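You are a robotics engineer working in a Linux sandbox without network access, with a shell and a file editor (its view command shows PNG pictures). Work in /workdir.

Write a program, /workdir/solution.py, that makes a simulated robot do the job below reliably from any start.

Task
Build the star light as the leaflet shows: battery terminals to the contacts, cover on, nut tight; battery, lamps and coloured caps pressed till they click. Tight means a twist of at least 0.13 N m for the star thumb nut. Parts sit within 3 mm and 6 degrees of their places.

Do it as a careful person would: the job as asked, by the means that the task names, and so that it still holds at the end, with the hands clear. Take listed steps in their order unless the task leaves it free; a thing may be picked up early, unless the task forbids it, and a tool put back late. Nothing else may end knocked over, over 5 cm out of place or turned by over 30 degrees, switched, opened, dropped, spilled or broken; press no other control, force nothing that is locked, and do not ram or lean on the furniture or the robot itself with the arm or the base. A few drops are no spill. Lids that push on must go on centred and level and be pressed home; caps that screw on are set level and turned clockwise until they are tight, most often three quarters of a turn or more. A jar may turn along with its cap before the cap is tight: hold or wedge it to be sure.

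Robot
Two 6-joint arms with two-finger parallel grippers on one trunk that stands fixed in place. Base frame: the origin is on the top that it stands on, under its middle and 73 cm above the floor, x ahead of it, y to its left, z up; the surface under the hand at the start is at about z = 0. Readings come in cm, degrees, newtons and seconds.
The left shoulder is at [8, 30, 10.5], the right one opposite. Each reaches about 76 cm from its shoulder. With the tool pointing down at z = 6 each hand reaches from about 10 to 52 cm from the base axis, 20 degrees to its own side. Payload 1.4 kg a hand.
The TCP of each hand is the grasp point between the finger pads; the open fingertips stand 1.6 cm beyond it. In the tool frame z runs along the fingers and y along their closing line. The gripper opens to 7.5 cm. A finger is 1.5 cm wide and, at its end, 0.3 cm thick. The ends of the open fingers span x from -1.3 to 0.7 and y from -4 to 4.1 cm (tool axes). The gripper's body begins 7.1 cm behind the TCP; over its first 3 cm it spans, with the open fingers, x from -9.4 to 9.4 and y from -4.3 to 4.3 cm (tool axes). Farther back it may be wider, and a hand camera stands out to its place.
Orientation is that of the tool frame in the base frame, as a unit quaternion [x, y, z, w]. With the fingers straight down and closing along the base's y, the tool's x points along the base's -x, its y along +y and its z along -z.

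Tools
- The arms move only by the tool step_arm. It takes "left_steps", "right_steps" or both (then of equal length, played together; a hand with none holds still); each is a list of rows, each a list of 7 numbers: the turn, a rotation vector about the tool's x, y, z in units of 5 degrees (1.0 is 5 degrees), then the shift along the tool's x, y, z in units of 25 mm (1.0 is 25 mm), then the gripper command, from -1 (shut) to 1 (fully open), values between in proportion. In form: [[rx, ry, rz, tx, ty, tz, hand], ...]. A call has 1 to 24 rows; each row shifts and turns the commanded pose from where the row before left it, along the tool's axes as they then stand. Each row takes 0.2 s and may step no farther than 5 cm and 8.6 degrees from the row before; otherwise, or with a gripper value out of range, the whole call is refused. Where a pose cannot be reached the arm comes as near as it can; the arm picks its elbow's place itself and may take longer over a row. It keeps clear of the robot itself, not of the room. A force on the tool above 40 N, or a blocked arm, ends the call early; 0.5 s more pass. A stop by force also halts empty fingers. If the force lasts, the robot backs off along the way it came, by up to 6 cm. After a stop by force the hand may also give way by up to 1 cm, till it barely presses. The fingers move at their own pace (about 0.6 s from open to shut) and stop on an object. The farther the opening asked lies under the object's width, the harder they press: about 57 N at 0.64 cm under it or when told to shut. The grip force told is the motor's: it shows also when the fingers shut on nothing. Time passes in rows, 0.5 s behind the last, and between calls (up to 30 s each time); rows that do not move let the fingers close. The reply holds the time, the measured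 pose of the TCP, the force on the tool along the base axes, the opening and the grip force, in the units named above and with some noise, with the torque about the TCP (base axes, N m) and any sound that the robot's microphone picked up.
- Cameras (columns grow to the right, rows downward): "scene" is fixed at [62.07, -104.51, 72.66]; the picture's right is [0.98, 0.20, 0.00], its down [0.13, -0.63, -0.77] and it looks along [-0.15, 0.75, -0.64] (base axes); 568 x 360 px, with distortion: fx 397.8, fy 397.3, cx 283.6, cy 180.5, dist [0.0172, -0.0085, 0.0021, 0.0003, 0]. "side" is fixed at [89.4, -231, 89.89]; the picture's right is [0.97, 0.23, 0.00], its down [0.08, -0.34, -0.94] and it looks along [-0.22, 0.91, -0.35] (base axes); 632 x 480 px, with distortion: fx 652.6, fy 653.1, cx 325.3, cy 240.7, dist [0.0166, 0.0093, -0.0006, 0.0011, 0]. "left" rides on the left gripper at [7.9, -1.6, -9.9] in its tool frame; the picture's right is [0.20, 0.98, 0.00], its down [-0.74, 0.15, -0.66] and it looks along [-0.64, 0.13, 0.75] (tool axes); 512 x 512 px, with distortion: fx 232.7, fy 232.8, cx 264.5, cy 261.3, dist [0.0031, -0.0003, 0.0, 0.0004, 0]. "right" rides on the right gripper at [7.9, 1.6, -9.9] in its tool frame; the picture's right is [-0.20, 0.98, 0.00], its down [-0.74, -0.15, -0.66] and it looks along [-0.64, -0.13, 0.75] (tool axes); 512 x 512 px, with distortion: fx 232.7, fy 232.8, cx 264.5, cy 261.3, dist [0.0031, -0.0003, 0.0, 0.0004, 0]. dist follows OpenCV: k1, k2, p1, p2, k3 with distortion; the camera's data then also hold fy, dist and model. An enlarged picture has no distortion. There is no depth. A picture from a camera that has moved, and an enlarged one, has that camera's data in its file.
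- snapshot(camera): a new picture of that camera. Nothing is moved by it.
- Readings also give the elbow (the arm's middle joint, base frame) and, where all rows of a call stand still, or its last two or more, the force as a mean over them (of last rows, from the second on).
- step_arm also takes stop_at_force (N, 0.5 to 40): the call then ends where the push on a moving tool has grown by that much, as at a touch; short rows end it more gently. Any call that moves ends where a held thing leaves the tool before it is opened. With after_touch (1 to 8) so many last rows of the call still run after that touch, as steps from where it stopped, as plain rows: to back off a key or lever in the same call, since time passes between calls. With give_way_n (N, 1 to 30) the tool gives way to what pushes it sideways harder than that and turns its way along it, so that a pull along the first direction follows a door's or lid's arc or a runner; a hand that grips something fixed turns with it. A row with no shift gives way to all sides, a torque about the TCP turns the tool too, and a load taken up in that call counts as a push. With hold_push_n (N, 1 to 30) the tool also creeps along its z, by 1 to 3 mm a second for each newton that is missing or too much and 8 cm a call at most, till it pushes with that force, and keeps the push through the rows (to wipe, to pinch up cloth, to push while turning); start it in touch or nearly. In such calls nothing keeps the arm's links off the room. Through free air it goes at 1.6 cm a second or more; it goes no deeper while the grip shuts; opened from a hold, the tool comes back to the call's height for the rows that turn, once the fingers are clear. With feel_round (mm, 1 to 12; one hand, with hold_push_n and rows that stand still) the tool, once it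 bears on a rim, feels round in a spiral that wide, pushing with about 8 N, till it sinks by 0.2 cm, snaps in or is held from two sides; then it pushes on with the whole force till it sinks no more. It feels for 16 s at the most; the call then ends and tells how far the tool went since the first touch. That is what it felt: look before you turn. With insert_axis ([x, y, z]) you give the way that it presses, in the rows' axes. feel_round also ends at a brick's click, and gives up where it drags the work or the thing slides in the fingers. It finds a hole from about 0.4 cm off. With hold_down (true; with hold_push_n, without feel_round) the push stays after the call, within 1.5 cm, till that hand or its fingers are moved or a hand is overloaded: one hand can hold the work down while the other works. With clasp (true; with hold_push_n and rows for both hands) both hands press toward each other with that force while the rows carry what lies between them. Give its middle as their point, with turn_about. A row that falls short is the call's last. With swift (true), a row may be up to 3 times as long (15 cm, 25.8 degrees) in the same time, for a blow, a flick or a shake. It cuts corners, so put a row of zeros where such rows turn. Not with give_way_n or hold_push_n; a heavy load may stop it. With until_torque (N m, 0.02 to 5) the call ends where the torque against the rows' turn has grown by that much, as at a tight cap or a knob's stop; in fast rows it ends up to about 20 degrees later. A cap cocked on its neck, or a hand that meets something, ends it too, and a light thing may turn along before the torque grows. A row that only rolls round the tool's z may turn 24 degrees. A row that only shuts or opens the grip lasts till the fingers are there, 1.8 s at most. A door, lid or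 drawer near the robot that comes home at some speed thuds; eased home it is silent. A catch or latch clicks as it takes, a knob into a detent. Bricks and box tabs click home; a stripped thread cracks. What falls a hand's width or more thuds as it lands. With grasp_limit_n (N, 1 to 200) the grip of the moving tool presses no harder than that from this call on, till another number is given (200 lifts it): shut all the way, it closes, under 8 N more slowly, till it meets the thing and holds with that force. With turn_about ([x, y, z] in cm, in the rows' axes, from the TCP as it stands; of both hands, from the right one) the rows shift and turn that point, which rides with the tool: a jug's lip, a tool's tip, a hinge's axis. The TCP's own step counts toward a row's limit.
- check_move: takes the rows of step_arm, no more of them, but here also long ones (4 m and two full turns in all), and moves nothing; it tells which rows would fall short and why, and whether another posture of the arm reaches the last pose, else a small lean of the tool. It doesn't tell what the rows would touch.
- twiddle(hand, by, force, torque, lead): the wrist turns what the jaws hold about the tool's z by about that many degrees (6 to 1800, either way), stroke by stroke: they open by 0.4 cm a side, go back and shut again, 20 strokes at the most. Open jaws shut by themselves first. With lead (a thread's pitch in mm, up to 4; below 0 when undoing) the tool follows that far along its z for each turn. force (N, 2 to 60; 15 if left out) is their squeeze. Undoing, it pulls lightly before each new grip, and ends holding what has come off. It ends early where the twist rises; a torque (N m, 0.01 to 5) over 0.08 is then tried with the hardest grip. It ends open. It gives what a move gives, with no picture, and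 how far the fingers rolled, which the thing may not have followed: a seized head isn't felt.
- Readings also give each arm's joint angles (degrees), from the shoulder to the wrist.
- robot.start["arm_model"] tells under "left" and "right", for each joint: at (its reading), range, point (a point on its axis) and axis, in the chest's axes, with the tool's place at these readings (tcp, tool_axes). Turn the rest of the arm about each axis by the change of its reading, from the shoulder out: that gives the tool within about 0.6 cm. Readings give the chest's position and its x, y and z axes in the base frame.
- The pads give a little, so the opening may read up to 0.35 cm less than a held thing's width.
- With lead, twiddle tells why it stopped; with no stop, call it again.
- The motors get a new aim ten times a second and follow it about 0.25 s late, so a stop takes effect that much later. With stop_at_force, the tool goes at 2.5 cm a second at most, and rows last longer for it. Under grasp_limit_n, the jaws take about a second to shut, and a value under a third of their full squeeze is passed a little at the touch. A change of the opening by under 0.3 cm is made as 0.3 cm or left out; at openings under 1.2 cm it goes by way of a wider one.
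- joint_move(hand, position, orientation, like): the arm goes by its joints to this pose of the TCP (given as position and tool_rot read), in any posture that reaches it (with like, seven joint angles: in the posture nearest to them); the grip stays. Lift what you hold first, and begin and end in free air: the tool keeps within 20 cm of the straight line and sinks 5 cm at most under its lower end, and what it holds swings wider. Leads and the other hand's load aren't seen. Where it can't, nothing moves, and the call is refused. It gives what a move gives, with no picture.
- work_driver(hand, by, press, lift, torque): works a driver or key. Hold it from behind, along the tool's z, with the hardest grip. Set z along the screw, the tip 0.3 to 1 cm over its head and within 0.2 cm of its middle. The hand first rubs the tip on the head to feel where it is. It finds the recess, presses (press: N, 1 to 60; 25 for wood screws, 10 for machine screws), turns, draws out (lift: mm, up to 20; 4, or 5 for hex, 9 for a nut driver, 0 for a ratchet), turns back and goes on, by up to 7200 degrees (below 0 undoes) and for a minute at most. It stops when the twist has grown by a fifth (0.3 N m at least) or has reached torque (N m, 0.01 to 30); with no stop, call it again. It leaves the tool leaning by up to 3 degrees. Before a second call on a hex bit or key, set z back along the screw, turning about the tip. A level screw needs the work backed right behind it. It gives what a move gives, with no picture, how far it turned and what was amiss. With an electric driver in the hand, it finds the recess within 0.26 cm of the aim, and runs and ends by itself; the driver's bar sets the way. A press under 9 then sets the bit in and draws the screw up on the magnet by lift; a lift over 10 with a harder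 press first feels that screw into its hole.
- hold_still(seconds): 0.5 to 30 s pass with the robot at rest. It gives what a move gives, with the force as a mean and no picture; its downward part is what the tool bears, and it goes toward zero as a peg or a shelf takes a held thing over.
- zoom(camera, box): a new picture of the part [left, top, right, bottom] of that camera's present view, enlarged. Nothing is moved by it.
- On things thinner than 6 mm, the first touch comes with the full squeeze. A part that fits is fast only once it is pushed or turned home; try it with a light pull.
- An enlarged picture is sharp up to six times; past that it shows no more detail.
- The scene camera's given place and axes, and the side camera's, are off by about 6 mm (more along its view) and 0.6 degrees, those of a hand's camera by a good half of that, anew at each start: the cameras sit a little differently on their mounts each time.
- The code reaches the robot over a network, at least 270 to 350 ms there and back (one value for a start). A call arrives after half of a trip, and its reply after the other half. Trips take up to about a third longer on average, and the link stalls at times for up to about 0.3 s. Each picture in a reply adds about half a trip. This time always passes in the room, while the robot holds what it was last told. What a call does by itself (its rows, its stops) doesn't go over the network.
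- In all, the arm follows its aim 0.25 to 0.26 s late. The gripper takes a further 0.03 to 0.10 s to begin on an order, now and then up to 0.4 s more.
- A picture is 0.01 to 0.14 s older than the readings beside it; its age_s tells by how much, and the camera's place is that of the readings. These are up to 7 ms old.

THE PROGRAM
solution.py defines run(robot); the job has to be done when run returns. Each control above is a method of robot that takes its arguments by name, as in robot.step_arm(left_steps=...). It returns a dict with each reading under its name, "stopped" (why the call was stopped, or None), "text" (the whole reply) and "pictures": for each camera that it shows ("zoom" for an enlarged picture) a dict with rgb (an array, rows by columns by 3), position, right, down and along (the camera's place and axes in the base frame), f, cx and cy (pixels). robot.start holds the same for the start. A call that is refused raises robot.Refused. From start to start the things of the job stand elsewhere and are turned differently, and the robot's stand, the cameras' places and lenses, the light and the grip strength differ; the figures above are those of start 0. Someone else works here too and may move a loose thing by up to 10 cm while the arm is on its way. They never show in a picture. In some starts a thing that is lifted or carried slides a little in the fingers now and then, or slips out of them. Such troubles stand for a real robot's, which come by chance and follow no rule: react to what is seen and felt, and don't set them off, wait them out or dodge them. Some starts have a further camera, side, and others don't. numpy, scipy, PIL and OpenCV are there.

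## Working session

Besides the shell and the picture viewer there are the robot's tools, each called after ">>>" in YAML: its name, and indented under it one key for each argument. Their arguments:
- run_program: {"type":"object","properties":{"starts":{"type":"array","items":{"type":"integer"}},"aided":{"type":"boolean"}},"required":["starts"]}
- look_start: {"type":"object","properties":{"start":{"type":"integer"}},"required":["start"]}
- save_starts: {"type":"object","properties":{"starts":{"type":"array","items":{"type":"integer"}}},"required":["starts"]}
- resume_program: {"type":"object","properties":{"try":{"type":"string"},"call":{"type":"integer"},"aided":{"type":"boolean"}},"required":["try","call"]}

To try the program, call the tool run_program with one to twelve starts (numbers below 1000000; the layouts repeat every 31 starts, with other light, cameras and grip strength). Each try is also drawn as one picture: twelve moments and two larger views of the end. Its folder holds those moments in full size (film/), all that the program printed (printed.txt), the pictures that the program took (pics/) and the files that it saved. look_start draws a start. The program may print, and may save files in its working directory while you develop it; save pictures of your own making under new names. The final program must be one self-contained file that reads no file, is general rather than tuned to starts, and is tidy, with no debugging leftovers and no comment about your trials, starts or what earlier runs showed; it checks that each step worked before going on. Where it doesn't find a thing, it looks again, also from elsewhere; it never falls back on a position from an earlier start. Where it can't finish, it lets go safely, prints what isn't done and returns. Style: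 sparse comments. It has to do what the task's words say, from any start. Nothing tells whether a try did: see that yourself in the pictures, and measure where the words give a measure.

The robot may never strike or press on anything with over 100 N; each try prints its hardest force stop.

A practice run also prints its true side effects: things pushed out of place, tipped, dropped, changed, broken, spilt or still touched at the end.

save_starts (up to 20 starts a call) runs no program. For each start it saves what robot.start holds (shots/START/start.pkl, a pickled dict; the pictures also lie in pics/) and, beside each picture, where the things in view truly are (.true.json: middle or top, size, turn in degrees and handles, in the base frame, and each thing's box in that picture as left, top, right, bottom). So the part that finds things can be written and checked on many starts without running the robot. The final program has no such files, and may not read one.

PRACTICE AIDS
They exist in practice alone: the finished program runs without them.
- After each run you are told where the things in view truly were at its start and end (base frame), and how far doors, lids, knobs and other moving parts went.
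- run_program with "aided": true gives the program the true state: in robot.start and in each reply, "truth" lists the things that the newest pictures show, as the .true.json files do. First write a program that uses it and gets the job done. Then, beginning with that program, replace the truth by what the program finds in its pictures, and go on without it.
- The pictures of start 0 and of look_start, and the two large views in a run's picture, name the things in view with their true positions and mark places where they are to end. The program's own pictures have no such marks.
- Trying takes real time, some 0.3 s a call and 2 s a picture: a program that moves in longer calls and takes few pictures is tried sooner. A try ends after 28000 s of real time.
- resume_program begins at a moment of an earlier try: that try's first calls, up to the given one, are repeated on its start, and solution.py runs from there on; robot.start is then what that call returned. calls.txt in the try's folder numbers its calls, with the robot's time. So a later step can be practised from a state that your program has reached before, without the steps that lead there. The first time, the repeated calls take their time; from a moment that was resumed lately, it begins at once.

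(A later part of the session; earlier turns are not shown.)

```bash
cd /workdir && cp solution.py keep/final_e.py && diff keep/final_d.py keep/final_e.py
```

```text
595c595
< # Room kept free behind the board for the leaflet and the things that stand beside it.
---
> # Room kept free behind the board for the leaflet and the jar, and for the paper bag, which may be brushed at need.
597,598c597,599
<                  Solid(box(-34, -17, 25, 50, 0, 14.5), None, False),
<                  Solid(box(-17, -4, 25.5, 50, 0, 9.5), None, False)])
---
>                  Solid(box(-14, -4, 25.5, 50, 0, 9.5), None, False)])
> BAG, BAG_GIVE = Body([Solid(box(-34, -14, 25, 45, 0, 9.5), None, False),
>                       Solid(box(-34, -17, 25, 45, 0, 14.5), None, False)]), 4.5
1149c1150
<     expected = cast([KEEP_OUT] + others + view.hand, eye, view.rays(coarse))[1]
---
>     expected = cast(others + view.hand, eye, view.rays(coarse))[1]
1207c1208
<         self.star, self.star_lost, self.ground = STAR, False, np.zeros(CELLS, np.float32)
---
>         self.star, self.star_lost, self.bag, self.ground = STAR, False, BAG, np.zeros(CELLS, np.float32)
1305c1306
<         for body in (self.star, BOARD, KEEP_OUT, self.stand):
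---
>         for body in (self.star, BOARD, KEEP_OUT, self.bag, self.stand):
1410a1412,1423
>     def mind_bag(self, back=0.0):
>         """The room kept for the bag begins some way behind any part that has rolled up to it."""
>         rolled = [y - 22 for x, y, _ in (part.body.p for part in self.loose()) if -36 < x < -12]
>         self.bag = BAG.at(shift(y=min(max([back, *rolled]), BAG_GIVE)))
>         self.lay_ground()
> 
>     def is_placed(self, fit, view):
>         """Whether a fit has caught a part that is in its place already."""
>         eye = view.T[:3, 3]
>         return any(norm(np.cross(part.body.p + 0.5 * Z - eye, unit(fit.T[:3, 3] - eye))) < 1.6
>                    for part in self.parts if part.kind is fit.kind and part.place is not None)
> 
1426c1439
<         if fit.merit < 0.22 or flat and jumped and fit is not stayed:
---
>         if fit.merit < 0.22 or flat and jumped and fit is not stayed or self.is_placed(fit, view):
1444c1457,1458
<         found, tried = candidates(view, {part.kind for part in self.parts}, self.scenery(), self.ground), []
---
>         kinds, tried = {part.kind for part in self.parts}, []
>         found = candidates(view, kinds, [KEEP_OUT, self.bag] + self.scenery(), self.ground)
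1459c1473
<             if unseen and fit.merit > SURE + doubt + 0.05 * (fit.kind is not LAMP):
---
>             if unseen and fit.merit > SURE + doubt + 0.05 * (fit.kind is not LAMP) and not self.is_placed(fit, close):
2116a2131
>         self.mind_bag()
2133a2149
>             self.mind_bag(BAG_GIVE)
```

>>> run_program:
  starts: [860,861,862,863,864,865,866,874,879,857,884]

```text
start 860: the program ran to its end; ended at 1699 s after 890 calls; force stops 0; side effects: none; picture: runs/076_start860/film.png
truly, at the start (base frame, cm): star battery cover middle [39.8, 10.0, 1.9], turned -26.0 degrees; block battery middle [15.3, 3.5, 1.5], turned -150.0 degrees; star thumb nut middle [24.7, -8.6, 1.6], turned 64.0 degrees; push-in lamp middle [10.9, -5.0, 1.7], turned -27.0 degrees; red lamp cap middle [52.0, -46.7, 2.8], turned 26.0 degrees; push-in lamp middle [31.6, -2.6, 1.7], turned 18.0 degrees; green lamp cap middle [61.0, -19.6, 3.2], turned -45.0 degrees; push-in lamp middle [34.3, 0.8, 1.7], turned -36.0 degrees; yellow lamp cap middle [59.5, -44.0, 2.8], turned -59.0 degrees; push-in lamp middle [12.5, -8.7, 1.7], turned -64.0 degrees; blue lamp cap middle [75.3, -29.1, 2.8], turned 159.0 degrees; push-in lamp middle [19.0, -13.5, 1.7], turned -3.0 degrees; pink lamp cap middle [48.8, -39.5, 2.8], turned -160.0 degrees; kraft party bag middle [45.3, 22.8, 6.4]; star light case middle [43.6, -17.2, 3.3], turned -45.0 degrees; star light kit board middle [43.3, -17.5, 1.1], turned -45.0 degrees
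truly, at the end (base frame, cm): star battery cover middle [42.7, -18.2, 3.6], turned -45.0 degrees; block battery middle [42.1, -17.5, 3.4], turned -44.0 degrees; star thumb nut middle [44.8, -20.1, 5.5], turned -158.0 degrees; push-in lamp middle [34.1, -19.6, 4.2], turned 132.0 degrees; red lamp cap middle [49.0, -11.9, 4.8], turned 106.0 degrees; green lamp cap middle [50.7, -22.1, 4.8], turned -79.0 degrees; push-in lamp middle [50.7, -22.1, 4.2], turned -78.0 degrees; yellow lamp cap middle [41.5, -26.9, 4.8], turned 167.0 degrees; push-in lamp middle [49.0, -11.9, 4.2], turned 176.0 degrees; blue lamp cap middle [34.1, -19.6, 4.8], turned -158.0 degrees; push-in lamp middle [38.7, -10.4, 4.2], turned -2.0 degrees; pink lamp cap middle [38.7, -10.4, 4.8], turned 45.0 degrees; star light case middle [43.8, -17.1, 3.3], turned -45.0 degrees; star light kit board middle [43.4, -17.4, 1.1], turned -45.0 degrees; favour box middle [10.5, 58.1, 3.3], turned 50.0 degrees; favour jar lid middle [57.6, 8.1, 8.1], turned 135.0 degrees
The star light is built.

start 861: the program ran to its end; ended at 1726 s after 918 calls; force stops 0; side effects: none; picture: runs/076_start861/film.png
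truly, at the start (base frame, cm): star battery cover middle [15.4, -10.9, 2.1], turned 39.0 degrees; block battery middle [22.0, -6.0, 1.8], turned 156.0 degrees; star thumb nut middle [10.5, -6.9, 1.6], turned 130.0 degrees; push-in lamp middle [22.7, 9.1, 1.7], turned -130.0 degrees; red lamp cap middle [66.4, -24.2, 2.8], turned 36.0 degrees; push-in lamp middle [41.8, 6.4, 1.7], turned 104.0 degrees; green lamp cap middle [63.2, -55.7, 1.9], turned 133.0 degrees; push-in lamp middle [32.8, 12.5, 1.7], turned 68.0 degrees; yellow lamp cap middle [73.0, -27.2, 2.8], turned -25.0 degrees; push-in lamp middle [19.0, 1.8, 1.7], turned -59.0 degrees; blue lamp cap middle [74.5, -44.9, 1.9], turned 33.0 degrees; push-in lamp middle [32.7, -39.3, 0.8], turned -129.0 degrees; pink lamp cap middle [59.7, -29.3, 2.8], turned 75.0 degrees; kraft party bag middle [45.7, 22.7, 6.7]; star light case middle [43.6, -17.2, 3.3], turned -45.0 degrees; star light kit board middle [43.3, -17.5, 1.1], turned -45.0 degrees
truly, at the end (base frame, cm): star battery cover middle [42.6, -18.2, 3.6], turned -44.0 degrees; block battery middle [42.1, -17.5, 3.4], turned -46.0 degrees; star thumb nut middle [44.7, -20.1, 5.5], turned -122.0 degrees; push-in lamp middle [34.0, -19.6, 4.2], turned 96.0 degrees; red lamp cap middle [48.9, -11.9, 4.8], turned 103.0 degrees; push-in lamp middle [38.7, -10.4, 4.2], turned 120.0 degrees; green lamp cap middle [50.6, -22.1, 4.8], turned -74.0 degrees; yellow lamp cap middle [41.4, -26.9, 4.8], turned 155.0 degrees; push-in lamp middle [50.6, -22.1, 4.2], turned -81.0 degrees; blue lamp cap middle [34.0, -19.6, 4.8], turned 9.0 degrees; push-in lamp middle [48.9, -11.9, 4.2], turned 30.0 degrees; pink lamp cap middle [38.7, -10.4, 4.8], turned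 34.0 degrees; star light case middle [43.8, -17.1, 3.3], turned -45.0 degrees; star light kit board middle [43.4, -17.4, 1.1], turned -45.0 degrees; favour box middle [10.5, 58.4, 3.3], turned 49.0 degrees; favour box middle [4.2, 51.9, 3.3], turned 42.0 degrees
Setback: the lamp is not home.
Setback: the lamp is not home.
The star light is built.

start 862: the program ran to its end; ended at 1569 s after 817 calls; force stops 0; side effects: none; picture: runs/076_start862/film.png
truly, at the start (base frame, cm): star battery cover middle [21.8, 4.3, 2.1], turned -105.0 degrees; block battery middle [19.2, -6.5, 1.8], turned 47.0 degrees; star thumb nut middle [12.7, -9.3, 1.6], turned 10.0 degrees; push-in lamp middle [14.6, 1.1, 1.7], turned -119.0 degrees; red lamp cap middle [74.0, -30.1, 2.8], turned 134.0 degrees; push-in lamp middle [28.5, -1.0, 1.7], turned -151.0 degrees; green lamp cap middle [46.2, -41.3, 2.8], turned -92.0 degrees; push-in lamp middle [22.9, -12.4, 1.7], turned -88.0 degrees; yellow lamp cap middle [71.1, -37.1, 2.8], turned 112.0 degrees; push-in lamp middle [41.0, 6.4, 1.7], turned -158.0 degrees; blue lamp cap middle [64.6, -31.9, 2.8], turned -138.0 degrees; push-in lamp middle [31.8, 15.4, 1.7], turned -29.0 degrees; pink lamp cap middle [57.9, -34.0, 2.8], turned -58.0 degrees; kraft party bag middle [46.0, 20.9, 5.9]; star light case middle [43.6, -17.2, 3.3], turned -45.0 degrees; star light kit board middle [43.3, -17.5, 1.1], turned -45.0 degrees
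truly, at the end (base frame, cm): star battery cover middle [42.6, -18.3, 3.6], turned -44.0 degrees; block battery middle [42.0, -17.6, 3.4], turned -44.0 degrees; star thumb nut middle [44.6, -20.2, 5.5], turned 45.0 degrees; push-in lamp middle [50.5, -22.2, 4.2], turned -110.0 degrees; red lamp cap middle [48.8, -12.0, 4.8], turned 167.0 degrees; push-in lamp middle [48.8, -12.0, 4.2], turned -160.0 degrees; green lamp cap middle [50.5, -22.2, 4.8], turned 174.0 degrees; push-in lamp middle [33.9, -19.7, 4.2], turned 130.0 degrees; yellow lamp cap middle [41.3, -26.9, 4.8], turned -174.0 degrees; push-in lamp middle [41.3, -26.9, 4.2], turned -128.0 degrees; blue lamp cap middle [33.9, -19.7, 4.8], turned 33.0 degrees; push-in lamp middle [38.6, -10.4, 4.2], turned 164.0 degrees; pink lamp cap middle [38.6, -10.4, 4.8], turned 47.0 degrees; star light case middle [43.7, -17.1, 3.3], turned -45.0 degrees; star light kit board middle [43.4, -17.4, 1.1], turned -45.0 degrees; favour box middle [10.5, 58.1, 3.3], turned 50.0 degrees
truly, parts that move: car drawer slides from 0 (shut) to 375 (open) mm: 0 at the start, 0 to 0 on the way, 0 at the end
The star light is built.

start 863: the program ran to its end; ended at 1396 s after 755 calls; force stops 0; side effects: none; picture: runs/076_start863/film.png
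truly, at the start (base frame, cm): star battery cover middle [13.6, 2.3, 1.9], turned -4.0 degrees; block battery middle [15.3, -11.2, 1.8], turned -107.0 degrees; star thumb nut middle [21.0, -8.0, 1.6], turned -5.0 degrees; push-in lamp middle [36.8, 15.6, 0.8], turned -91.0 degrees; red lamp cap middle [56.0, -45.9, 2.8], turned 172.0 degrees; push-in lamp middle [25.5, -6.1, 1.7], turned 1.0 degrees; green lamp cap middle [75.1, -30.7, 2.8], turned -132.0 degrees; push-in lamp middle [20.7, 6.7, 1.7], turned 36.0 degrees; yellow lamp cap middle [62.4, -26.9, 2.8], turned -44.0 degrees; push-in lamp middle [12.4, -6.3, 1.7], turned 95.0 degrees; blue lamp cap middle [58.6, -31.3, 2.8], turned -65.0 degrees; push-in lamp middle [31.0, -3.0, 1.7], turned -81.0 degrees; pink lamp cap middle [74.2, -43.6, 1.9], turned 127.0 degrees; kraft party bag middle [45.5, 22.9, 6.7]; star light case middle [43.6, -17.2, 3.3], turned -45.0 degrees; star light kit board middle [43.3, -17.5, 1.1], turned -45.0 degrees
truly, at the end (base frame, cm): star battery cover middle [42.6, -18.2, 3.6], turned -44.0 degrees; block battery middle [42.0, -17.6, 3.4], turned -44.0 degrees; star thumb nut middle [44.7, -20.2, 5.5], turned 135.0 degrees; push-in lamp middle [41.4, -26.9, 4.2], turned 15.0 degrees; red lamp cap middle [48.8, -12.0, 4.8], turned 47.0 degrees; push-in lamp middle [34.0, -19.7, 4.2], turned 116.0 degrees; green lamp cap middle [50.6, -22.2, 4.8], turned -136.0 degrees; yellow lamp cap middle [41.4, -26.9, 4.8], turned 175.0 degrees; push-in lamp middle [50.6, -22.2, 4.2], turned -83.0 degrees; blue lamp cap middle [34.0, -19.7, 4.8], turned 45.0 degrees; push-in lamp middle [48.8, -12.0, 4.2], turned -144.0 degrees; pink lamp cap middle [38.6, -10.4, 4.8], turned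 -163.0 degrees; star light case middle [43.7, -17.2, 3.3], turned -44.0 degrees; star light kit board middle [43.4, -17.5, 1.1], turned -45.0 degrees; favour box middle [10.5, 58.1, 3.3], turned 50.0 degrees; favour jar lid middle [57.6, 8.1, 8.1], turned 135.0 degrees
The star light is built.

start 864: the program ran to its end; ended at 1697 s after 894 calls; force stops 0; side effects: none; picture: runs/076_start864/film.png
truly, at the start (base frame, cm): star battery cover middle [22.8, -5.0, 2.1], turned 50.0 degrees; block battery middle [17.5, -12.7, 1.8], turned 46.0 degrees; star thumb nut middle [16.0, -8.9, 1.6], turned 45.0 degrees; push-in lamp middle [33.3, 10.3, 0.8], turned 58.0 degrees; red lamp cap middle [57.6, -47.7, 2.8], turned 101.0 degrees; push-in lamp middle [21.1, 5.4, 1.7], turned -67.0 degrees; green lamp cap middle [65.3, -42.9, 2.8], turned 35.0 degrees; push-in lamp middle [19.1, 12.0, 0.8], turned -33.0 degrees; yellow lamp cap middle [48.6, -49.1, 2.8], turned -157.0 degrees; push-in lamp middle [37.6, 2.1, 1.7], turned 179.0 degrees; blue lamp cap middle [61.0, -26.4, 2.8], turned -144.0 degrees; push-in lamp middle [30.1, 16.6, 0.8], turned -110.0 degrees; pink lamp cap middle [57.8, -37.1, 2.8], turned 111.0 degrees; kraft party bag middle [42.8, 15.9, 5.9]; favour jar lid middle [54.1, 4.6, 8.1], turned 135.0 degrees; favour jar middle [54.1, 4.6, 4.3], turned 135.0 degrees
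truly, at the end (base frame, cm): star battery cover middle [39.1, -21.9, 3.6], turned -46.0 degrees; block battery middle [38.5, -21.1, 3.4], turned -45.0 degrees; star thumb nut middle [41.1, -23.7, 5.5], turned 178.0 degrees; push-in lamp middle [35.1, -13.9, 4.2], turned -130.0 degrees; red lamp cap middle [45.3, -15.5, 4.8], turned 105.0 degrees; push-in lamp middle [45.3, -15.5, 4.2], turned -160.0 degrees; green lamp cap middle [46.9, -25.8, 4.8], turned 12.0 degrees; push-in lamp middle [37.7, -30.4, 4.2], turned -101.0 degrees; yellow lamp cap middle [37.7, -30.4, 4.8], turned 166.0 degrees; push-in lamp middle [46.9, -25.8, 4.2], turned -145.0 degrees; blue lamp cap middle [30.4, -23.1, 4.8], turned 164.0 degrees; push-in lamp middle [30.4, -23.1, 4.2], turned 75.0 degrees; pink lamp cap middle [35.1, -13.9, 4.8], turned 41.0 degrees; star light case middle [40.2, -20.7, 3.3], turned -45.0 degrees; star light kit board middle [39.8, -21.0, 1.1], turned -45.0 degrees; favour box middle [6.8, 54.6, 3.3], turned 47.0 degrees
truly, parts that move: car drawer slides from 0 (shut) to 375 (open) mm: 0 at the start, 0 to 0 on the way, 0 at the end
Setback: the lamp was not gripped.
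Setback: the green cap was not gripped.
The star light is built.

start 865: the program ran to its end; ended at 1637 s after 884 calls; force stops 0; side effects: none; picture: runs/076_start865/film.png
truly, at the start (base frame, cm): star battery cover middle [15.4, -0.8, 2.1], turned -71.0 degrees; block battery middle [10.9, -16.0, 1.5], turned -127.0 degrees; star thumb nut middle [32.8, -2.2, 1.6], turned 19.0 degrees; push-in lamp middle [19.2, 7.7, 1.0], turned -175.0 degrees; red lamp cap middle [46.2, -43.3, 2.8], turned 141.0 degrees; push-in lamp middle [23.5, -12.6, 1.7], turned 37.0 degrees; green lamp cap middle [54.1, -34.2, 2.8], turned -76.0 degrees; push-in lamp middle [7.9, -6.4, 1.7], turned 50.0 degrees; yellow lamp cap middle [67.4, -41.1, 2.8], turned -5.0 degrees; push-in lamp middle [14.4, -12.2, 1.7], turned -35.0 degrees; blue lamp cap middle [48.1, -49.9, 2.8], turned -110.0 degrees; push-in lamp middle [17.5, -8.3, 1.7], turned 45.0 degrees; pink lamp cap middle [61.4, -43.4, 2.8], turned 44.0 degrees; star light case middle [40.0, -20.8, 3.3], turned -45.0 degrees; star light kit board middle [39.8, -21.0, 1.1], turned -45.0 degrees; kraft party bag middle [42.8, 15.9, 5.9]
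truly, at the end (base frame, cm): star battery cover middle [39.1, -21.8, 3.6], turned -44.0 degrees; block battery middle [38.5, -21.1, 3.4], turned -44.0 degrees; star thumb nut middle [41.1, -23.7, 5.5], turned 148.0 degrees; push-in lamp middle [47.0, -25.7, 4.2], turned -142.0 degrees; red lamp cap middle [45.3, -15.5, 4.8], turned 99.0 degrees; push-in lamp middle [35.0, -14.0, 4.2], turned 131.0 degrees; green lamp cap middle [47.0, -25.7, 4.8], turned 174.0 degrees; push-in lamp middle [45.3, -15.5, 4.2], turned 107.0 degrees; yellow lamp cap middle [37.8, -30.5, 4.8], turned 135.0 degrees; push-in lamp middle [37.8, -30.5, 4.2], turned -108.0 degrees; blue lamp cap middle [30.4, -23.2, 4.8], turned 157.0 degrees; push-in lamp middle [30.4, -23.2, 4.2], turned -139.0 degrees; pink lamp cap middle [35.0, -14.0, 4.8], turned 31.0 degrees; star light case middle [40.2, -20.7, 3.3], turned -45.0 degrees; star light kit board middle [39.8, -21.0, 1.1], turned -45.0 degrees; favour box middle [6.9, 54.6, 3.3], turned 48.0 degrees
truly, parts that move: car drawer slides from 0 (shut) to 375 (open) mm: 0 at the start, 0 to 0 on the way, 0 at the end
The star light is built.

start 866: the program ran to its end; ended at 1456 s after 785 calls; force stops 0; side effects: none; picture: runs/076_start866/film.png
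truly, at the start (base frame, cm): star battery cover middle [31.0, -0.6, 2.1], turned -116.0 degrees; block battery middle [21.6, 2.2, 1.8], turned -13.0 degrees; star thumb nut middle [15.8, -5.9, 1.6], turned -131.0 degrees; push-in lamp middle [26.9, 9.1, 1.7], turned -61.0 degrees; red lamp cap middle [57.2, -47.5, 2.8], turned -29.0 degrees; push-in lamp middle [40.9, 5.4, 1.7], turned -42.0 degrees; green lamp cap middle [72.7, -27.8, 2.8], turned -50.0 degrees; push-in lamp middle [7.9, -3.6, 1.0], turned 180.0 degrees; yellow lamp cap middle [61.1, -38.9, 2.8], turned 24.0 degrees; push-in lamp middle [24.1, 6.7, 1.7], turned 15.0 degrees; blue lamp cap middle [62.8, -28.7, 2.8], turned -4.0 degrees; push-in lamp middle [15.0, 0.6, 1.7], turned -156.0 degrees; pink lamp cap middle [76.4, -43.4, 1.9], turned 68.0 degrees; star light case middle [43.6, -17.2, 3.3], turned -45.0 degrees; star light kit board middle [43.3, -17.5, 1.1], turned -45.0 degrees; kraft party bag middle [46.3, 19.4, 5.9]
truly, at the end (base frame, cm): star battery cover middle [42.5, -18.3, 3.6], turned -46.0 degrees; block battery middle [42.0, -17.7, 3.4], turned -44.0 degrees; star thumb nut middle [44.6, -20.3, 5.5], turned -119.0 degrees; push-in lamp middle [50.5, -22.3, 4.2], turned -79.0 degrees; red lamp cap middle [48.8, -12.0, 4.8], turned 22.0 degrees; push-in lamp middle [41.3, -27.0, 4.2], turned -114.0 degrees; green lamp cap middle [50.5, -22.3, 4.8], turned 154.0 degrees; push-in lamp middle [38.6, -10.5, 4.2], turned 21.0 degrees; yellow lamp cap middle [41.3, -27.0, 4.8], turned -161.0 degrees; push-in lamp middle [33.9, -19.7, 4.2], turned 111.0 degrees; blue lamp cap middle [33.9, -19.7, 4.8], turned 21.0 degrees; push-in lamp middle [48.8, -12.0, 4.2], turned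 -120.0 degrees; pink lamp cap middle [38.6, -10.5, 4.8], turned -123.0 degrees; star light case middle [43.7, -17.2, 3.3], turned -45.0 degrees; star light kit board middle [43.4, -17.5, 1.1], turned -45.0 degrees; favour jar lid middle [57.6, 8.1, 8.1], turned 135.0 degrees
truly, parts that move: car drawer slides from 0 (shut) to 375 (open) mm: 0 at the start, 0 to 0 on the way, 0 at the end
Setback: the lamp was not gripped.
The star light is built.

start 874: the program ran to its end; ended at 1653 s after 877 calls; force stops 0; side effects: none; picture: runs/076_start874/film.png
truly, at the start (base frame, cm): star battery cover middle [24.1, 7.0, 2.1], turned 116.0 degrees; block battery middle [13.3, -12.0, 1.4], turned 151.0 degrees; star thumb nut middle [25.0, -3.0, 1.6], turned 138.0 degrees; push-in lamp middle [12.6, -4.5, 1.7], turned -59.0 degrees; red lamp cap middle [63.3, -57.8, 1.9], turned 15.0 degrees; push-in lamp middle [25.0, 17.4, 0.8], turned -35.0 degrees; green lamp cap middle [71.2, -31.6, 2.8], turned -125.0 degrees; push-in lamp middle [20.7, -14.1, 1.7], turned -81.0 degrees; yellow lamp cap middle [65.6, -39.8, 2.8], turned 65.0 degrees; push-in lamp middle [31.3, 3.7, 1.7], turned -32.0 degrees; blue lamp cap middle [47.2, -41.3, 2.8], turned 32.0 degrees; push-in lamp middle [41.4, 11.5, 0.8], turned -175.0 degrees; pink lamp cap middle [61.3, -31.2, 2.8], turned -70.0 degrees; kraft party bag middle [45.6, 22.7, 6.2]; star light case middle [43.6, -17.2, 3.3], turned -45.0 degrees; star light kit board middle [43.3, -17.5, 1.1], turned -45.0 degrees
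truly, at the end (base frame, cm): star battery cover middle [42.5, -18.3, 3.6], turned -45.0 degrees; block battery middle [42.0, -17.6, 3.4], turned -45.0 degrees; star thumb nut middle [44.6, -20.2, 5.5], turned -90.0 degrees; push-in lamp middle [33.9, -19.7, 4.2], turned 138.0 degrees; red lamp cap middle [48.8, -12.0, 4.8], turned -109.0 degrees; push-in lamp middle [38.6, -10.4, 4.2], turned -31.0 degrees; green lamp cap middle [50.5, -22.2, 4.8], turned 174.0 degrees; push-in lamp middle [50.5, -22.2, 4.2], turned -80.0 degrees; yellow lamp cap middle [41.3, -27.0, 4.8], turned -175.0 degrees; push-in lamp middle [48.8, -12.0, 4.2], turned 179.0 degrees; blue lamp cap middle [33.9, -19.7, 4.8], turned 135.0 degrees; push-in lamp middle [41.3, -27.0, 4.2], turned 58.0 degrees; pink lamp cap middle [38.6, -10.4, 4.8], turned 51.0 degrees; star light case middle [43.7, -17.2, 3.3], turned -45.0 degrees; star light kit board middle [43.4, -17.5, 1.1], turned -45.0 degrees; favour box middle [10.5, 58.2, 3.3], turned 50.0 degrees
Setback: no settled grip on the battery.
The star light is built.

start 879: the program ran to its end; ended at 1785 s after 961 calls; force stops 0; side effects: none; picture: runs/076_start879/film.png
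truly, at the start (base frame, cm): star battery cover middle [26.4, 1.6, 2.1], turned -45.0 degrees; block battery middle [18.1, 6.7, 1.5], turned 11.0 degrees; star thumb nut middle [32.8, 15.1, 1.6], turned -141.0 degrees; push-in lamp middle [13.2, 2.4, 0.8], turned 115.0 degrees; red lamp cap middle [73.9, -40.2, 2.3], turned -9.0 degrees; push-in lamp middle [17.0, -7.5, 1.7], turned 6.0 degrees; green lamp cap middle [48.4, -41.9, 2.8], turned 81.0 degrees; push-in lamp middle [40.5, 13.4, 0.8], turned -129.0 degrees; yellow lamp cap middle [62.7, -28.1, 2.8], turned -19.0 degrees; push-in lamp middle [29.9, -6.2, 1.7], turned -73.0 degrees; blue lamp cap middle [56.8, -41.1, 2.8], turned 111.0 degrees; push-in lamp middle [30.2, 3.7, 1.7], turned -55.0 degrees; pink lamp cap middle [58.3, -48.2, 2.8], turned -140.0 degrees; kraft party bag middle [45.8, 23.2, 6.5]; star light case middle [43.6, -17.2, 3.3], turned -45.0 degrees; star light kit board middle [43.3, -17.5, 1.1], turned -45.0 degrees
truly, at the end (base frame, cm): star battery cover middle [42.6, -18.2, 3.6], turned -45.0 degrees; block battery middle [42.0, -17.6, 3.4], turned -45.0 degrees; star thumb nut middle [44.7, -20.2, 5.5], turned -91.0 degrees; push-in lamp middle [34.0, -19.6, 4.2], turned -76.0 degrees; red lamp cap middle [48.9, -11.9, 4.8], turned -12.0 degrees; push-in lamp middle [38.6, -10.4, 4.2], turned -149.0 degrees; green lamp cap middle [50.5, -22.2, 4.8], turned -167.0 degrees; push-in lamp middle [41.4, -26.9, 4.2], turned -92.0 degrees; yellow lamp cap middle [41.4, -26.9, 4.8], turned 177.0 degrees; push-in lamp middle [48.9, -11.9, 4.2], turned -25.0 degrees; blue lamp cap middle [34.0, -19.6, 4.8], turned 86.0 degrees; pink lamp cap middle [38.6, -10.4, 4.8], turned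 49.0 degrees; star light case middle [43.7, -17.1, 3.3], turned -45.0 degrees; star light kit board middle [43.4, -17.5, 1.1], turned -45.0 degrees; favour box middle [10.5, 58.2, 3.3], turned 50.0 degrees; favour box middle [4.2, 51.6, 3.3], turned 42.0 degrees
Setback: the nut slipped out.
Setback: the nut did not go in.
Setback: the green cap does not sit right.
Setback: the blue cap slipped out.
The star light is built.

start 857: the program ran to its end; ended at 1737 s after 907 calls; force stops 0; side effects: none; picture: runs/076_start857/film.png
truly, at the start (base frame, cm): star battery cover middle [21.1, -2.7, 2.1], turned -69.0 degrees; block battery middle [21.3, 9.9, 1.5], turned -57.0 degrees; star thumb nut middle [19.9, -12.8, 1.6], turned -132.0 degrees; push-in lamp middle [14.4, -10.2, 1.7], turned -61.0 degrees; red lamp cap middle [64.4, -28.8, 2.8], turned 166.0 degrees; push-in lamp middle [26.6, 10.4, 1.7], turned -55.0 degrees; green lamp cap middle [75.0, -45.9, 1.9], turned 48.0 degrees; push-in lamp middle [29.9, -4.4, 1.7], turned 28.0 degrees; yellow lamp cap middle [72.9, -32.6, 2.8], turned -81.0 degrees; push-in lamp middle [6.4, 0.1, 0.8], turned 156.0 degrees; blue lamp cap middle [56.5, -43.3, 2.8], turned -61.0 degrees; push-in lamp middle [17.6, -7.4, 1.7], turned -22.0 degrees; pink lamp cap middle [48.5, -42.3, 2.8], turned 161.0 degrees; kraft party bag middle [43.9, 21.3, 6.4]; star light case middle [43.6, -17.2, 3.3], turned -45.0 degrees; star light kit board middle [43.3, -17.5, 1.1], turned -45.0 degrees
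truly, at the end (base frame, cm): star battery cover middle [42.6, -18.2, 3.6], turned -44.0 degrees; block battery middle [42.0, -17.6, 3.4], turned -45.0 degrees; star thumb nut middle [44.6, -20.2, 5.5], turned -130.0 degrees; push-in lamp middle [50.5, -22.2, 4.2], turned -95.0 degrees; red lamp cap middle [48.8, -12.0, 4.8], turned 148.0 degrees; push-in lamp middle [38.6, -10.4, 4.2], turned -142.0 degrees; green lamp cap middle [50.5, -22.2, 4.8], turned 24.0 degrees; push-in lamp middle [48.8, -12.0, 4.2], turned -60.0 degrees; yellow lamp cap middle [41.3, -26.9, 4.8], turned 179.0 degrees; push-in lamp middle [41.3, -26.9, 4.2], turned 158.0 degrees; blue lamp cap middle [34.0, -19.7, 4.8], turned 50.0 degrees; push-in lamp middle [34.0, -19.7, 4.2], turned 134.0 degrees; pink lamp cap middle [38.6, -10.4, 4.8], turned 49.0 degrees; star light case middle [43.7, -17.2, 3.3], turned -45.0 degrees; star light kit board middle [43.4, -17.4, 1.1], turned -45.0 degrees; favour box middle [10.5, 58.1, 3.3], turned 50.0 degrees
Setback: the battery is not home.
Setback: the battery does not sit right.
Setback: the lamp has moved.
The star light is built.

start 884: the program ran to its end; ended at 1626 s after 881 calls; force stops 0; side effects: none; picture: runs/076_start884/film.png
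truly, at the start (base frame, cm): star battery cover middle [16.6, -14.4, 1.9], turned 43.0 degrees; block battery middle [22.1, -5.2, 1.8], turned 168.0 degrees; star thumb nut middle [18.1, 3.0, 1.6], turned -168.0 degrees; push-in lamp middle [11.4, -7.2, 1.7], turned -8.0 degrees; red lamp cap middle [70.4, -48.5, 1.9], turned 4.0 degrees; push-in lamp middle [41.3, 12.7, 0.8], turned -153.0 degrees; green lamp cap middle [61.0, -19.6, 3.2], turned -45.0 degrees; push-in lamp middle [26.4, 11.5, 1.7], turned 32.0 degrees; yellow lamp cap middle [60.8, -32.1, 2.8], turned 155.0 degrees; push-in lamp middle [24.5, 5.0, 1.7], turned 21.0 degrees; blue lamp cap middle [72.2, -27.5, 2.8], turned -157.0 degrees; push-in lamp middle [21.4, 8.0, 1.7], turned -129.0 degrees; pink lamp cap middle [54.5, -49.3, 2.8], turned -179.0 degrees; star light case middle [43.6, -17.2, 3.3], turned -45.0 degrees; star light kit board middle [43.3, -17.5, 1.1], turned -45.0 degrees; kraft party bag middle [46.3, 19.4, 5.9]
truly, at the end (base frame, cm): star battery cover middle [42.6, -18.1, 3.6], turned -45.0 degrees; block battery middle [42.0, -17.5, 3.4], turned -44.0 degrees; star thumb nut middle [44.6, -20.0, 5.5], turned 169.0 degrees; push-in lamp middle [33.9, -19.6, 4.2], turned 137.0 degrees; red lamp cap middle [48.7, -11.8, 4.8], turned -109.0 degrees; push-in lamp middle [38.5, -10.3, 4.2], turned 33.0 degrees; green lamp cap middle [50.5, -22.0, 4.8], turned -85.0 degrees; push-in lamp middle [41.3, -26.8, 4.2], turned 4.0 degrees; yellow lamp cap middle [41.3, -26.8, 4.8], turned 179.0 degrees; push-in lamp middle [50.5, -22.0, 4.2], turned 131.0 degrees; blue lamp cap middle [33.9, -19.6, 4.8], turned 166.0 degrees; push-in lamp middle [48.7, -11.8, 4.2], turned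 -158.0 degrees; pink lamp cap middle [38.5, -10.3, 4.8], turned 66.0 degrees; star light case middle [43.7, -17.0, 3.3], turned -44.0 degrees; star light kit board middle [43.4, -17.4, 1.1], turned -45.0 degrees; favour box middle [10.5, 58.1, 3.3], turned 50.0 degrees
Setback: the battery is not home.
Setback: the battery is not home.
Setback: the battery did not click.
The star light is built.
```

```bash
cd /workdir && cmp solution.py keep/final_e.py && echo same && wc -l solution.py && ls runs | grep 076 && ls runs/076_start860 && ls runs/076_start860/film && ls runs/076_start860/pics | tail -60
```

```text
same
2217 solution.py
076_start857
076_start860
076_start861
076_start862
076_start863
076_start864
076_start865
076_start866
076_start874
076_start879
076_start884
calls.txt
film
film.png
pics
printed.txt
solution.py
00_0s.png
01_36s.png
02_119s.png
03_192s.png
04_272s.png
05_382s.png
06_591s.png
07_824s.png
08_1019s.png
09_1195s.png
10_1476s.png
11_1699s.png
762_zoom.json
762_zoom.png
763_right.json
763_right.png
764_zoom.json
764_zoom.png
779_right.json
779_right.png
780_zoom.json
780_zoom.png
789_right.json
789_right.png
790_zoom.json
790_zoom.png
801_zoom.json
801_zoom.png
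802_right.json
802_right.png
803_zoom.json
803_zoom.png
817_right.json
817_right.png
818_zoom.json
818_zoom.png
831_right.json
831_right.png
832_zoom.json
832_zoom.png
848_right.json
848_right.png
849_zoom.json
849_zoom.png
862_zoom.json
862_zoom.png
863_right.json
863_right.png
864_zoom.json
864_zoom.png
877_right.json
877_right.png
878_zoom.json
878_zoom.png
892_right.json
892_right.png
893_zoom.json
893_zoom.png
912_right.json
912_right.png
913_zoom.json
913_zoom.png
926_zoom.json
926_zoom.png
927_right.json
927_right.png
928_zoom.json
928_zoom.png
941_right.json
941_right.png
942_zoom.json
942_zoom.png
```

```bash
cd /workdir && for s in 860 861 863 879; do echo == $s; cat runs/076_start$s/printed.txt | head -40; ls runs/076_start$s/film; done; sed -n 1,5p runs/076_start860/calls.txt; grep -n "def fit_caps\|def fit_lamps\|def run\|def fit_cap\|def fit_lamp\|def build" solution.py
```

```text
== 860
The star light is built.
00_0s.png
01_36s.png
02_119s.png
03_192s.png
04_272s.png
05_382s.png
06_591s.png
07_824s.png
08_1019s.png
09_1195s.png
10_1476s.png
11_1699s.png
== 861
Setback: the lamp is not home.
Setback: the lamp is not home.
The star light is built.
00_0s.png
01_47s.png
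02_106s.png
03_179s.png
04_248s.png
05_418s.png
06_581s.png
07_845s.png
08_990s.png
09_1218s.png
10_1423s.png
11_1726s.png
== 863
The star light is built.
00_0s.png
01_35s.png
02_113s.png
03_160s.png
04_225s.png
05_318s.png
06_506s.png
07_693s.png
08_857s.png
09_1002s.png
10_1236s.png
11_1396s.png
== 879
Setback: the nut slipped out.
Setback: the nut did not go in.
Setback: the green cap does not sit right.
Setback: the blue cap slipped out.
The star light is built.
00_0s.png
01_35s.png
02_115s.png
03_177s.png
04_279s.png
05_406s.png
06_627s.png
07_873s.png
08_1082s.png
09_1268s.png
10_1560s.png
11_1785s.png
1 4.8 s step_arm
2 7.5 s step_arm
3 11.4 s step_arm
4 12.8 s hold_still
5 13.2 s snapshot
2184:    def build(self):
2209:def run(robot):
```

```bash
cd /workdir && tail -220 solution.py
```

```text
    def make_fast(self, part):
        """Finishes a part that stands loose in its place, or takes it out for another try."""
        if part.kind is COVER:
            self.take_hold(part, COVER.squeeze)
            self.take_out(part)
        elif self.clicked():
            part.fitted = True
        elif part.kind is NUT:
            self.take_hold(part, NUT.squeeze, unwound)
            self.leave(part, 4, self.tighten(part))
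        elif part.kind is LAMP and part.failures % 3 != 1:
            opening, space = self.take_hold(part, 35), self.space()
            hardest = max((self.awkwardness(place, space) for place in self.free_places(LAMP)), default=0)
            if not self.clicked() and hardest > self.awkwardness(part.place, space) + 3:
                self.take_out(part)
            else:
                self.leave(part, opening, self.press())
        else:
            self.press_with_tips(part)

    def take_out(self, part):
        part.place = part.body = None
        self.lift(4)

    def take_hold(self, part, squeeze, dislike=None):
        """Grips from above a part that stands in its place; returns the opening that there is room for."""
        arm, kind, P = self.arm, part.kind, self.star.T @ part.place
        upright = self.final_grips(kind) & (kind.grips[:, 2, 2] < -0.95)
        choice = self.grips_at(kind, P, self.space(part), upright, dislike)
        grip = choice.best(kind.grip_costs - 10 * choice.T[:, 2, 2] ** 2 - 3 * choice.T[:, 2, 3])[1]
        if not np.isfinite(grip.cost):
            raise Trouble(f"no grip on the {kind.name}")
        arm.opening = grip.opening
        self.travel(self.above(grip.T, 4))
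        seen = shift(z=0.2) @ self.check_seat(part)
        self.grasp(part, grip._replace(T=part.body.T @ inv(P) @ grip.T), seen @ inv(part.body.T), squeeze)
        return grip.opening

    def press_with_tips(self, part):
        arm, kind = self.arm, part.kind
        leans = np.array([np.eye(3)] + [rot(axis, angle) for axis in (X, Y) for angle in (12, -12)])
        turns = (rot(Z, np.arange(0, 10 if kind.is_round else 360, 10))[:, None] @ leans).reshape(-1, 3, 3)
        touches = pose(turns @ rot(X, 180), kind.shape.points[:, 2].max() * Z) @ pose(p=-TIPS)
        choice = Choice(arm, self.space(part), kind.tools(self.goal(part.place), touches), np.zeros(len(touches)))
        touch = choice.best(-30 * choice.T[:, 2, 2] ** 2)[1]
        if not np.isfinite(touch.cost):
            raise Trouble(f"no way to press the {kind.name}")
        T, arm.opening = inv(self.goal(part.place)) @ touch.T, 0
        self.travel(self.above(touch.T, 2.5))
        T = self.check_seat(part) @ T
        self.lower(T, TIPS, (1.3, 0.5))
        home = self.press()
        if not home and part.failures % 3 == 2:
            part.place = None
            raise Trouble(f"the {kind.name} did not click")
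        self.leave(part, 0, home)

    def stroke(self, T, axis):
        """Turns the gripped nut clockwise; the push keeps the star from turning along. Tells if it is tight."""
        arm, angles = self.arm, np.linspace(0, STROKE, 42)
        arm.push(6, 4)
        T = shift(z=arm.miss(T, PADS)[2]) @ T
        path = arm.joints(pose(p=axis) @ pose(rot(Z, -angles)) @ pose(p=-axis) @ T, True)
        stopped = arm.follow(path[1:], until_torque=0.18, hold_push_n=6)
        for _ in range(8 if stopped and arm.width > EMPTY else 0):
            arm.send([(0, 0, 0, 0, 0, 3)] + [(0,) * 6] * 2, hold_push_n=6)
            if arm.reading("torque")[2] > TIGHT:
                return True
        return False

    def tighten(self, nut):
        arm = self.arm
        R = self.holding_at(self.goal(nut.place), self.space(), unwound).T[:3, :3]
        R = rot(Z, heading(R[:, 0])) @ rot(X, 180)
        for _ in range(20):
            nut.strokes += 1
            if self.stroke(arm.T, apply(arm.T, nut.in_hand[:3, 3])):
                if nut.strokes < FEWEST_STROKES:
                    nut.place, nut.body, nut.in_hand = None, None, nut.in_hand @ pose(rot(X, 180))
                    raise Trouble("the nut did not take the thread")
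                return True
            arm.set_opening(4)
            self.held, nut.in_hand = None, shift(*nut.in_hand[:2, 3], 1.25)
            T = pose(R, nut.body.p) @ inv(nut.in_hand)
            T[2, 3] = nut.place[2, 3] + 1.25
            angles = np.linspace((heading(R[:, 0]) - heading(arm.T[:3, 0])) % 360, 0, 42)
            arm.follow(arm.joints(pose(p=nut.body.p) @ pose(rot(Z, -angles)) @ pose(p=-nut.body.p) @ T, True))
            T = pose(R, self.sight(nut.place)[0][:3, 3]) @ inv(nut.in_hand)
            arm.aim(T, PADS)
            arm.set_opening(0, grasp_limit_n=NUT.squeeze)
            if arm.width < 1.8:
                raise Trouble("the nut was not gripped")
            self.held = nut
        return False


# ---------------------------------------------------------------- the job

class Builder(Fitter):
    """Works through the leaflet's steps."""

    def too_far(self, part, grip):
        return norm((apply(self.arm.kit, part.body.p) - self.arm.base)[:2]) > 66 and grip.cost + 3 * part.failures > 21

    def moved_first(self, part, grip):
        """Draws or shoves a part along the table if even the best grip on it is poor; tells whether it did."""
        far, hemmed_in = self.too_far(part, grip), grip.cost + 4 * len(part.bad_grips) > 45
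        if (far or hemmed_in) and part.times_moved < 4 + part.failures:
            part.times_moved += 1
            if far and self.draw_nearer(part) or self.shove(part):
                return True
        if not np.isfinite(grip.cost):
            part.body = None
            raise Trouble(f"no grip on the {part.kind.name}")
        return False

    def easiest(self, parts):
        """The part to take up next and the grip on it; it may be one that lies in the way of these."""
        grips = [self.plan(part, self.space(part)) for part in parts]
        k = np.argmin([grip.cost + 3 * part.failures for part, grip in zip(parts, grips)])
        part = self.current = parts[k]
        if np.isfinite(grips[k].cost) or self.too_far(part, grips[k]):
            return part, grips[k]
        alone = self.plan(part, Space(self.ground, [other.body for other in self.parts if other.fitted]))
        for other in self.loose() if np.isfinite(alone.cost) else []:
            rooms = Space(0 * self.ground, [other.body]).hand_rooms(alone.T, alone.width, 1.0, 0.4)
            in_the_way = other is not part and min(rooms) < 0.1
            if in_the_way and np.isfinite((grip := self.plan(other, self.space(other))).cost):
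                return other, grip
        return part, grips[k]

    def advance(self, todo):
        """Does the next thing that one of these parts needs."""
        self.mind_bag()
        if self.star_lost:
            self.find_star()
        elif self.held:
            if self.held not in todo or not self.fit():
                self.set_down()
        elif lost := [part for part in self.missing() if not part.searched]:
            self.survey(lambda: all(part.body for part in lost), 5)
            for part in lost:
                part.searched = not part.body
        elif placed := [part for part in todo if part.place is not None]:
            self.current = placed[0]
            self.make_fast(placed[0])
        elif seen := [part for part in todo if part.body]:
            part, grip = self.easiest(seen)
            if not self.moved_first(part, grip) and (not self.pick(part, grip) or part not in todo):
                self.set_down()
        else:
            self.mind_bag(BAG_GIVE)
            self.survey(lambda: any(part.body for part in todo))
            if not any(part.body for part in todo):
                self.empty_spots.clear()
                raise Trouble(f"the {todo[0].kind.name} was not found")

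    def recover(self):
        """Gets the hand free after a step went wrong."""
        arm, part = self.arm, self.held
        arm.send(np.zeros((4, 6)))
        if part and (arm.width < EMPTY or part.place is not None):
            if part.place is None:
                part.last_seen = apply(arm.T, PADS)
            self.held = None
        if not self.held and arm.opening == 0 and arm.width > EMPTY:
            arm.set_opening(min(arm.width + 1, FULL_OPEN))
        if (height := apply(arm.T, TIPS)[2]) < 9:
            self.lift(min(10 - height, 4.5))

    def complete(self, group):
        troubles = steps = 0
        while todo := [part for part in group if not part.fitted]:
            self.current, steps = self.held or todo[0], steps + 1
            if steps > 30 + 12 * len(group):
                raise Trouble(f"the {self.current.kind.name} could not be brought to its place")
            try:
                self.advance(todo)
            except (Trouble, ValueError) as trouble:
                print(f"Setback: {trouble}.")
                troubles += 1
                self.current.failures += 1
                self.recover()
                if troubles > 8 + 2 * len(group):
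                    raise

    def build(self):
        self.park_other_arm()
        self.calibrate()
        self.survey(lambda: not self.missing())
        self.assemble()

    def assemble(self):
        for kinds in ([BATTERY], [COVER], [NUT], [LAMP], CAPS.values()):
            self.complete([part for part in self.parts if part.kind in kinds])

    def withdraw(self):
        """Lays down what is still held and takes the hand clear of the work."""
        arm = self.arm
        for _ in range(3 if len(self.perches) else 0):
            try:
                if self.held:
                    self.set_down()
                return self.travel(arm.tool(self.perches[effort(self.perches, arm.q).argmin()]))
            except Trouble:
                self.recover()
        if self.held:
            arm.go(shift(z=-arm.T[2, 3]) @ arm.T, stop_at_force=8)
            self.let_go(arm.width + 1)


def run(robot):
    builder = Builder(robot)
    try:
        builder.build()
    except Exception as trouble:
        print(f"Stopped: {trouble}.")
    builder.withdraw()
    left = [part.kind.name for part in builder.parts if not part.fitted]
    print(f"Not fitted: {', '.join(left)}." if left else "The star light is built.")
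```

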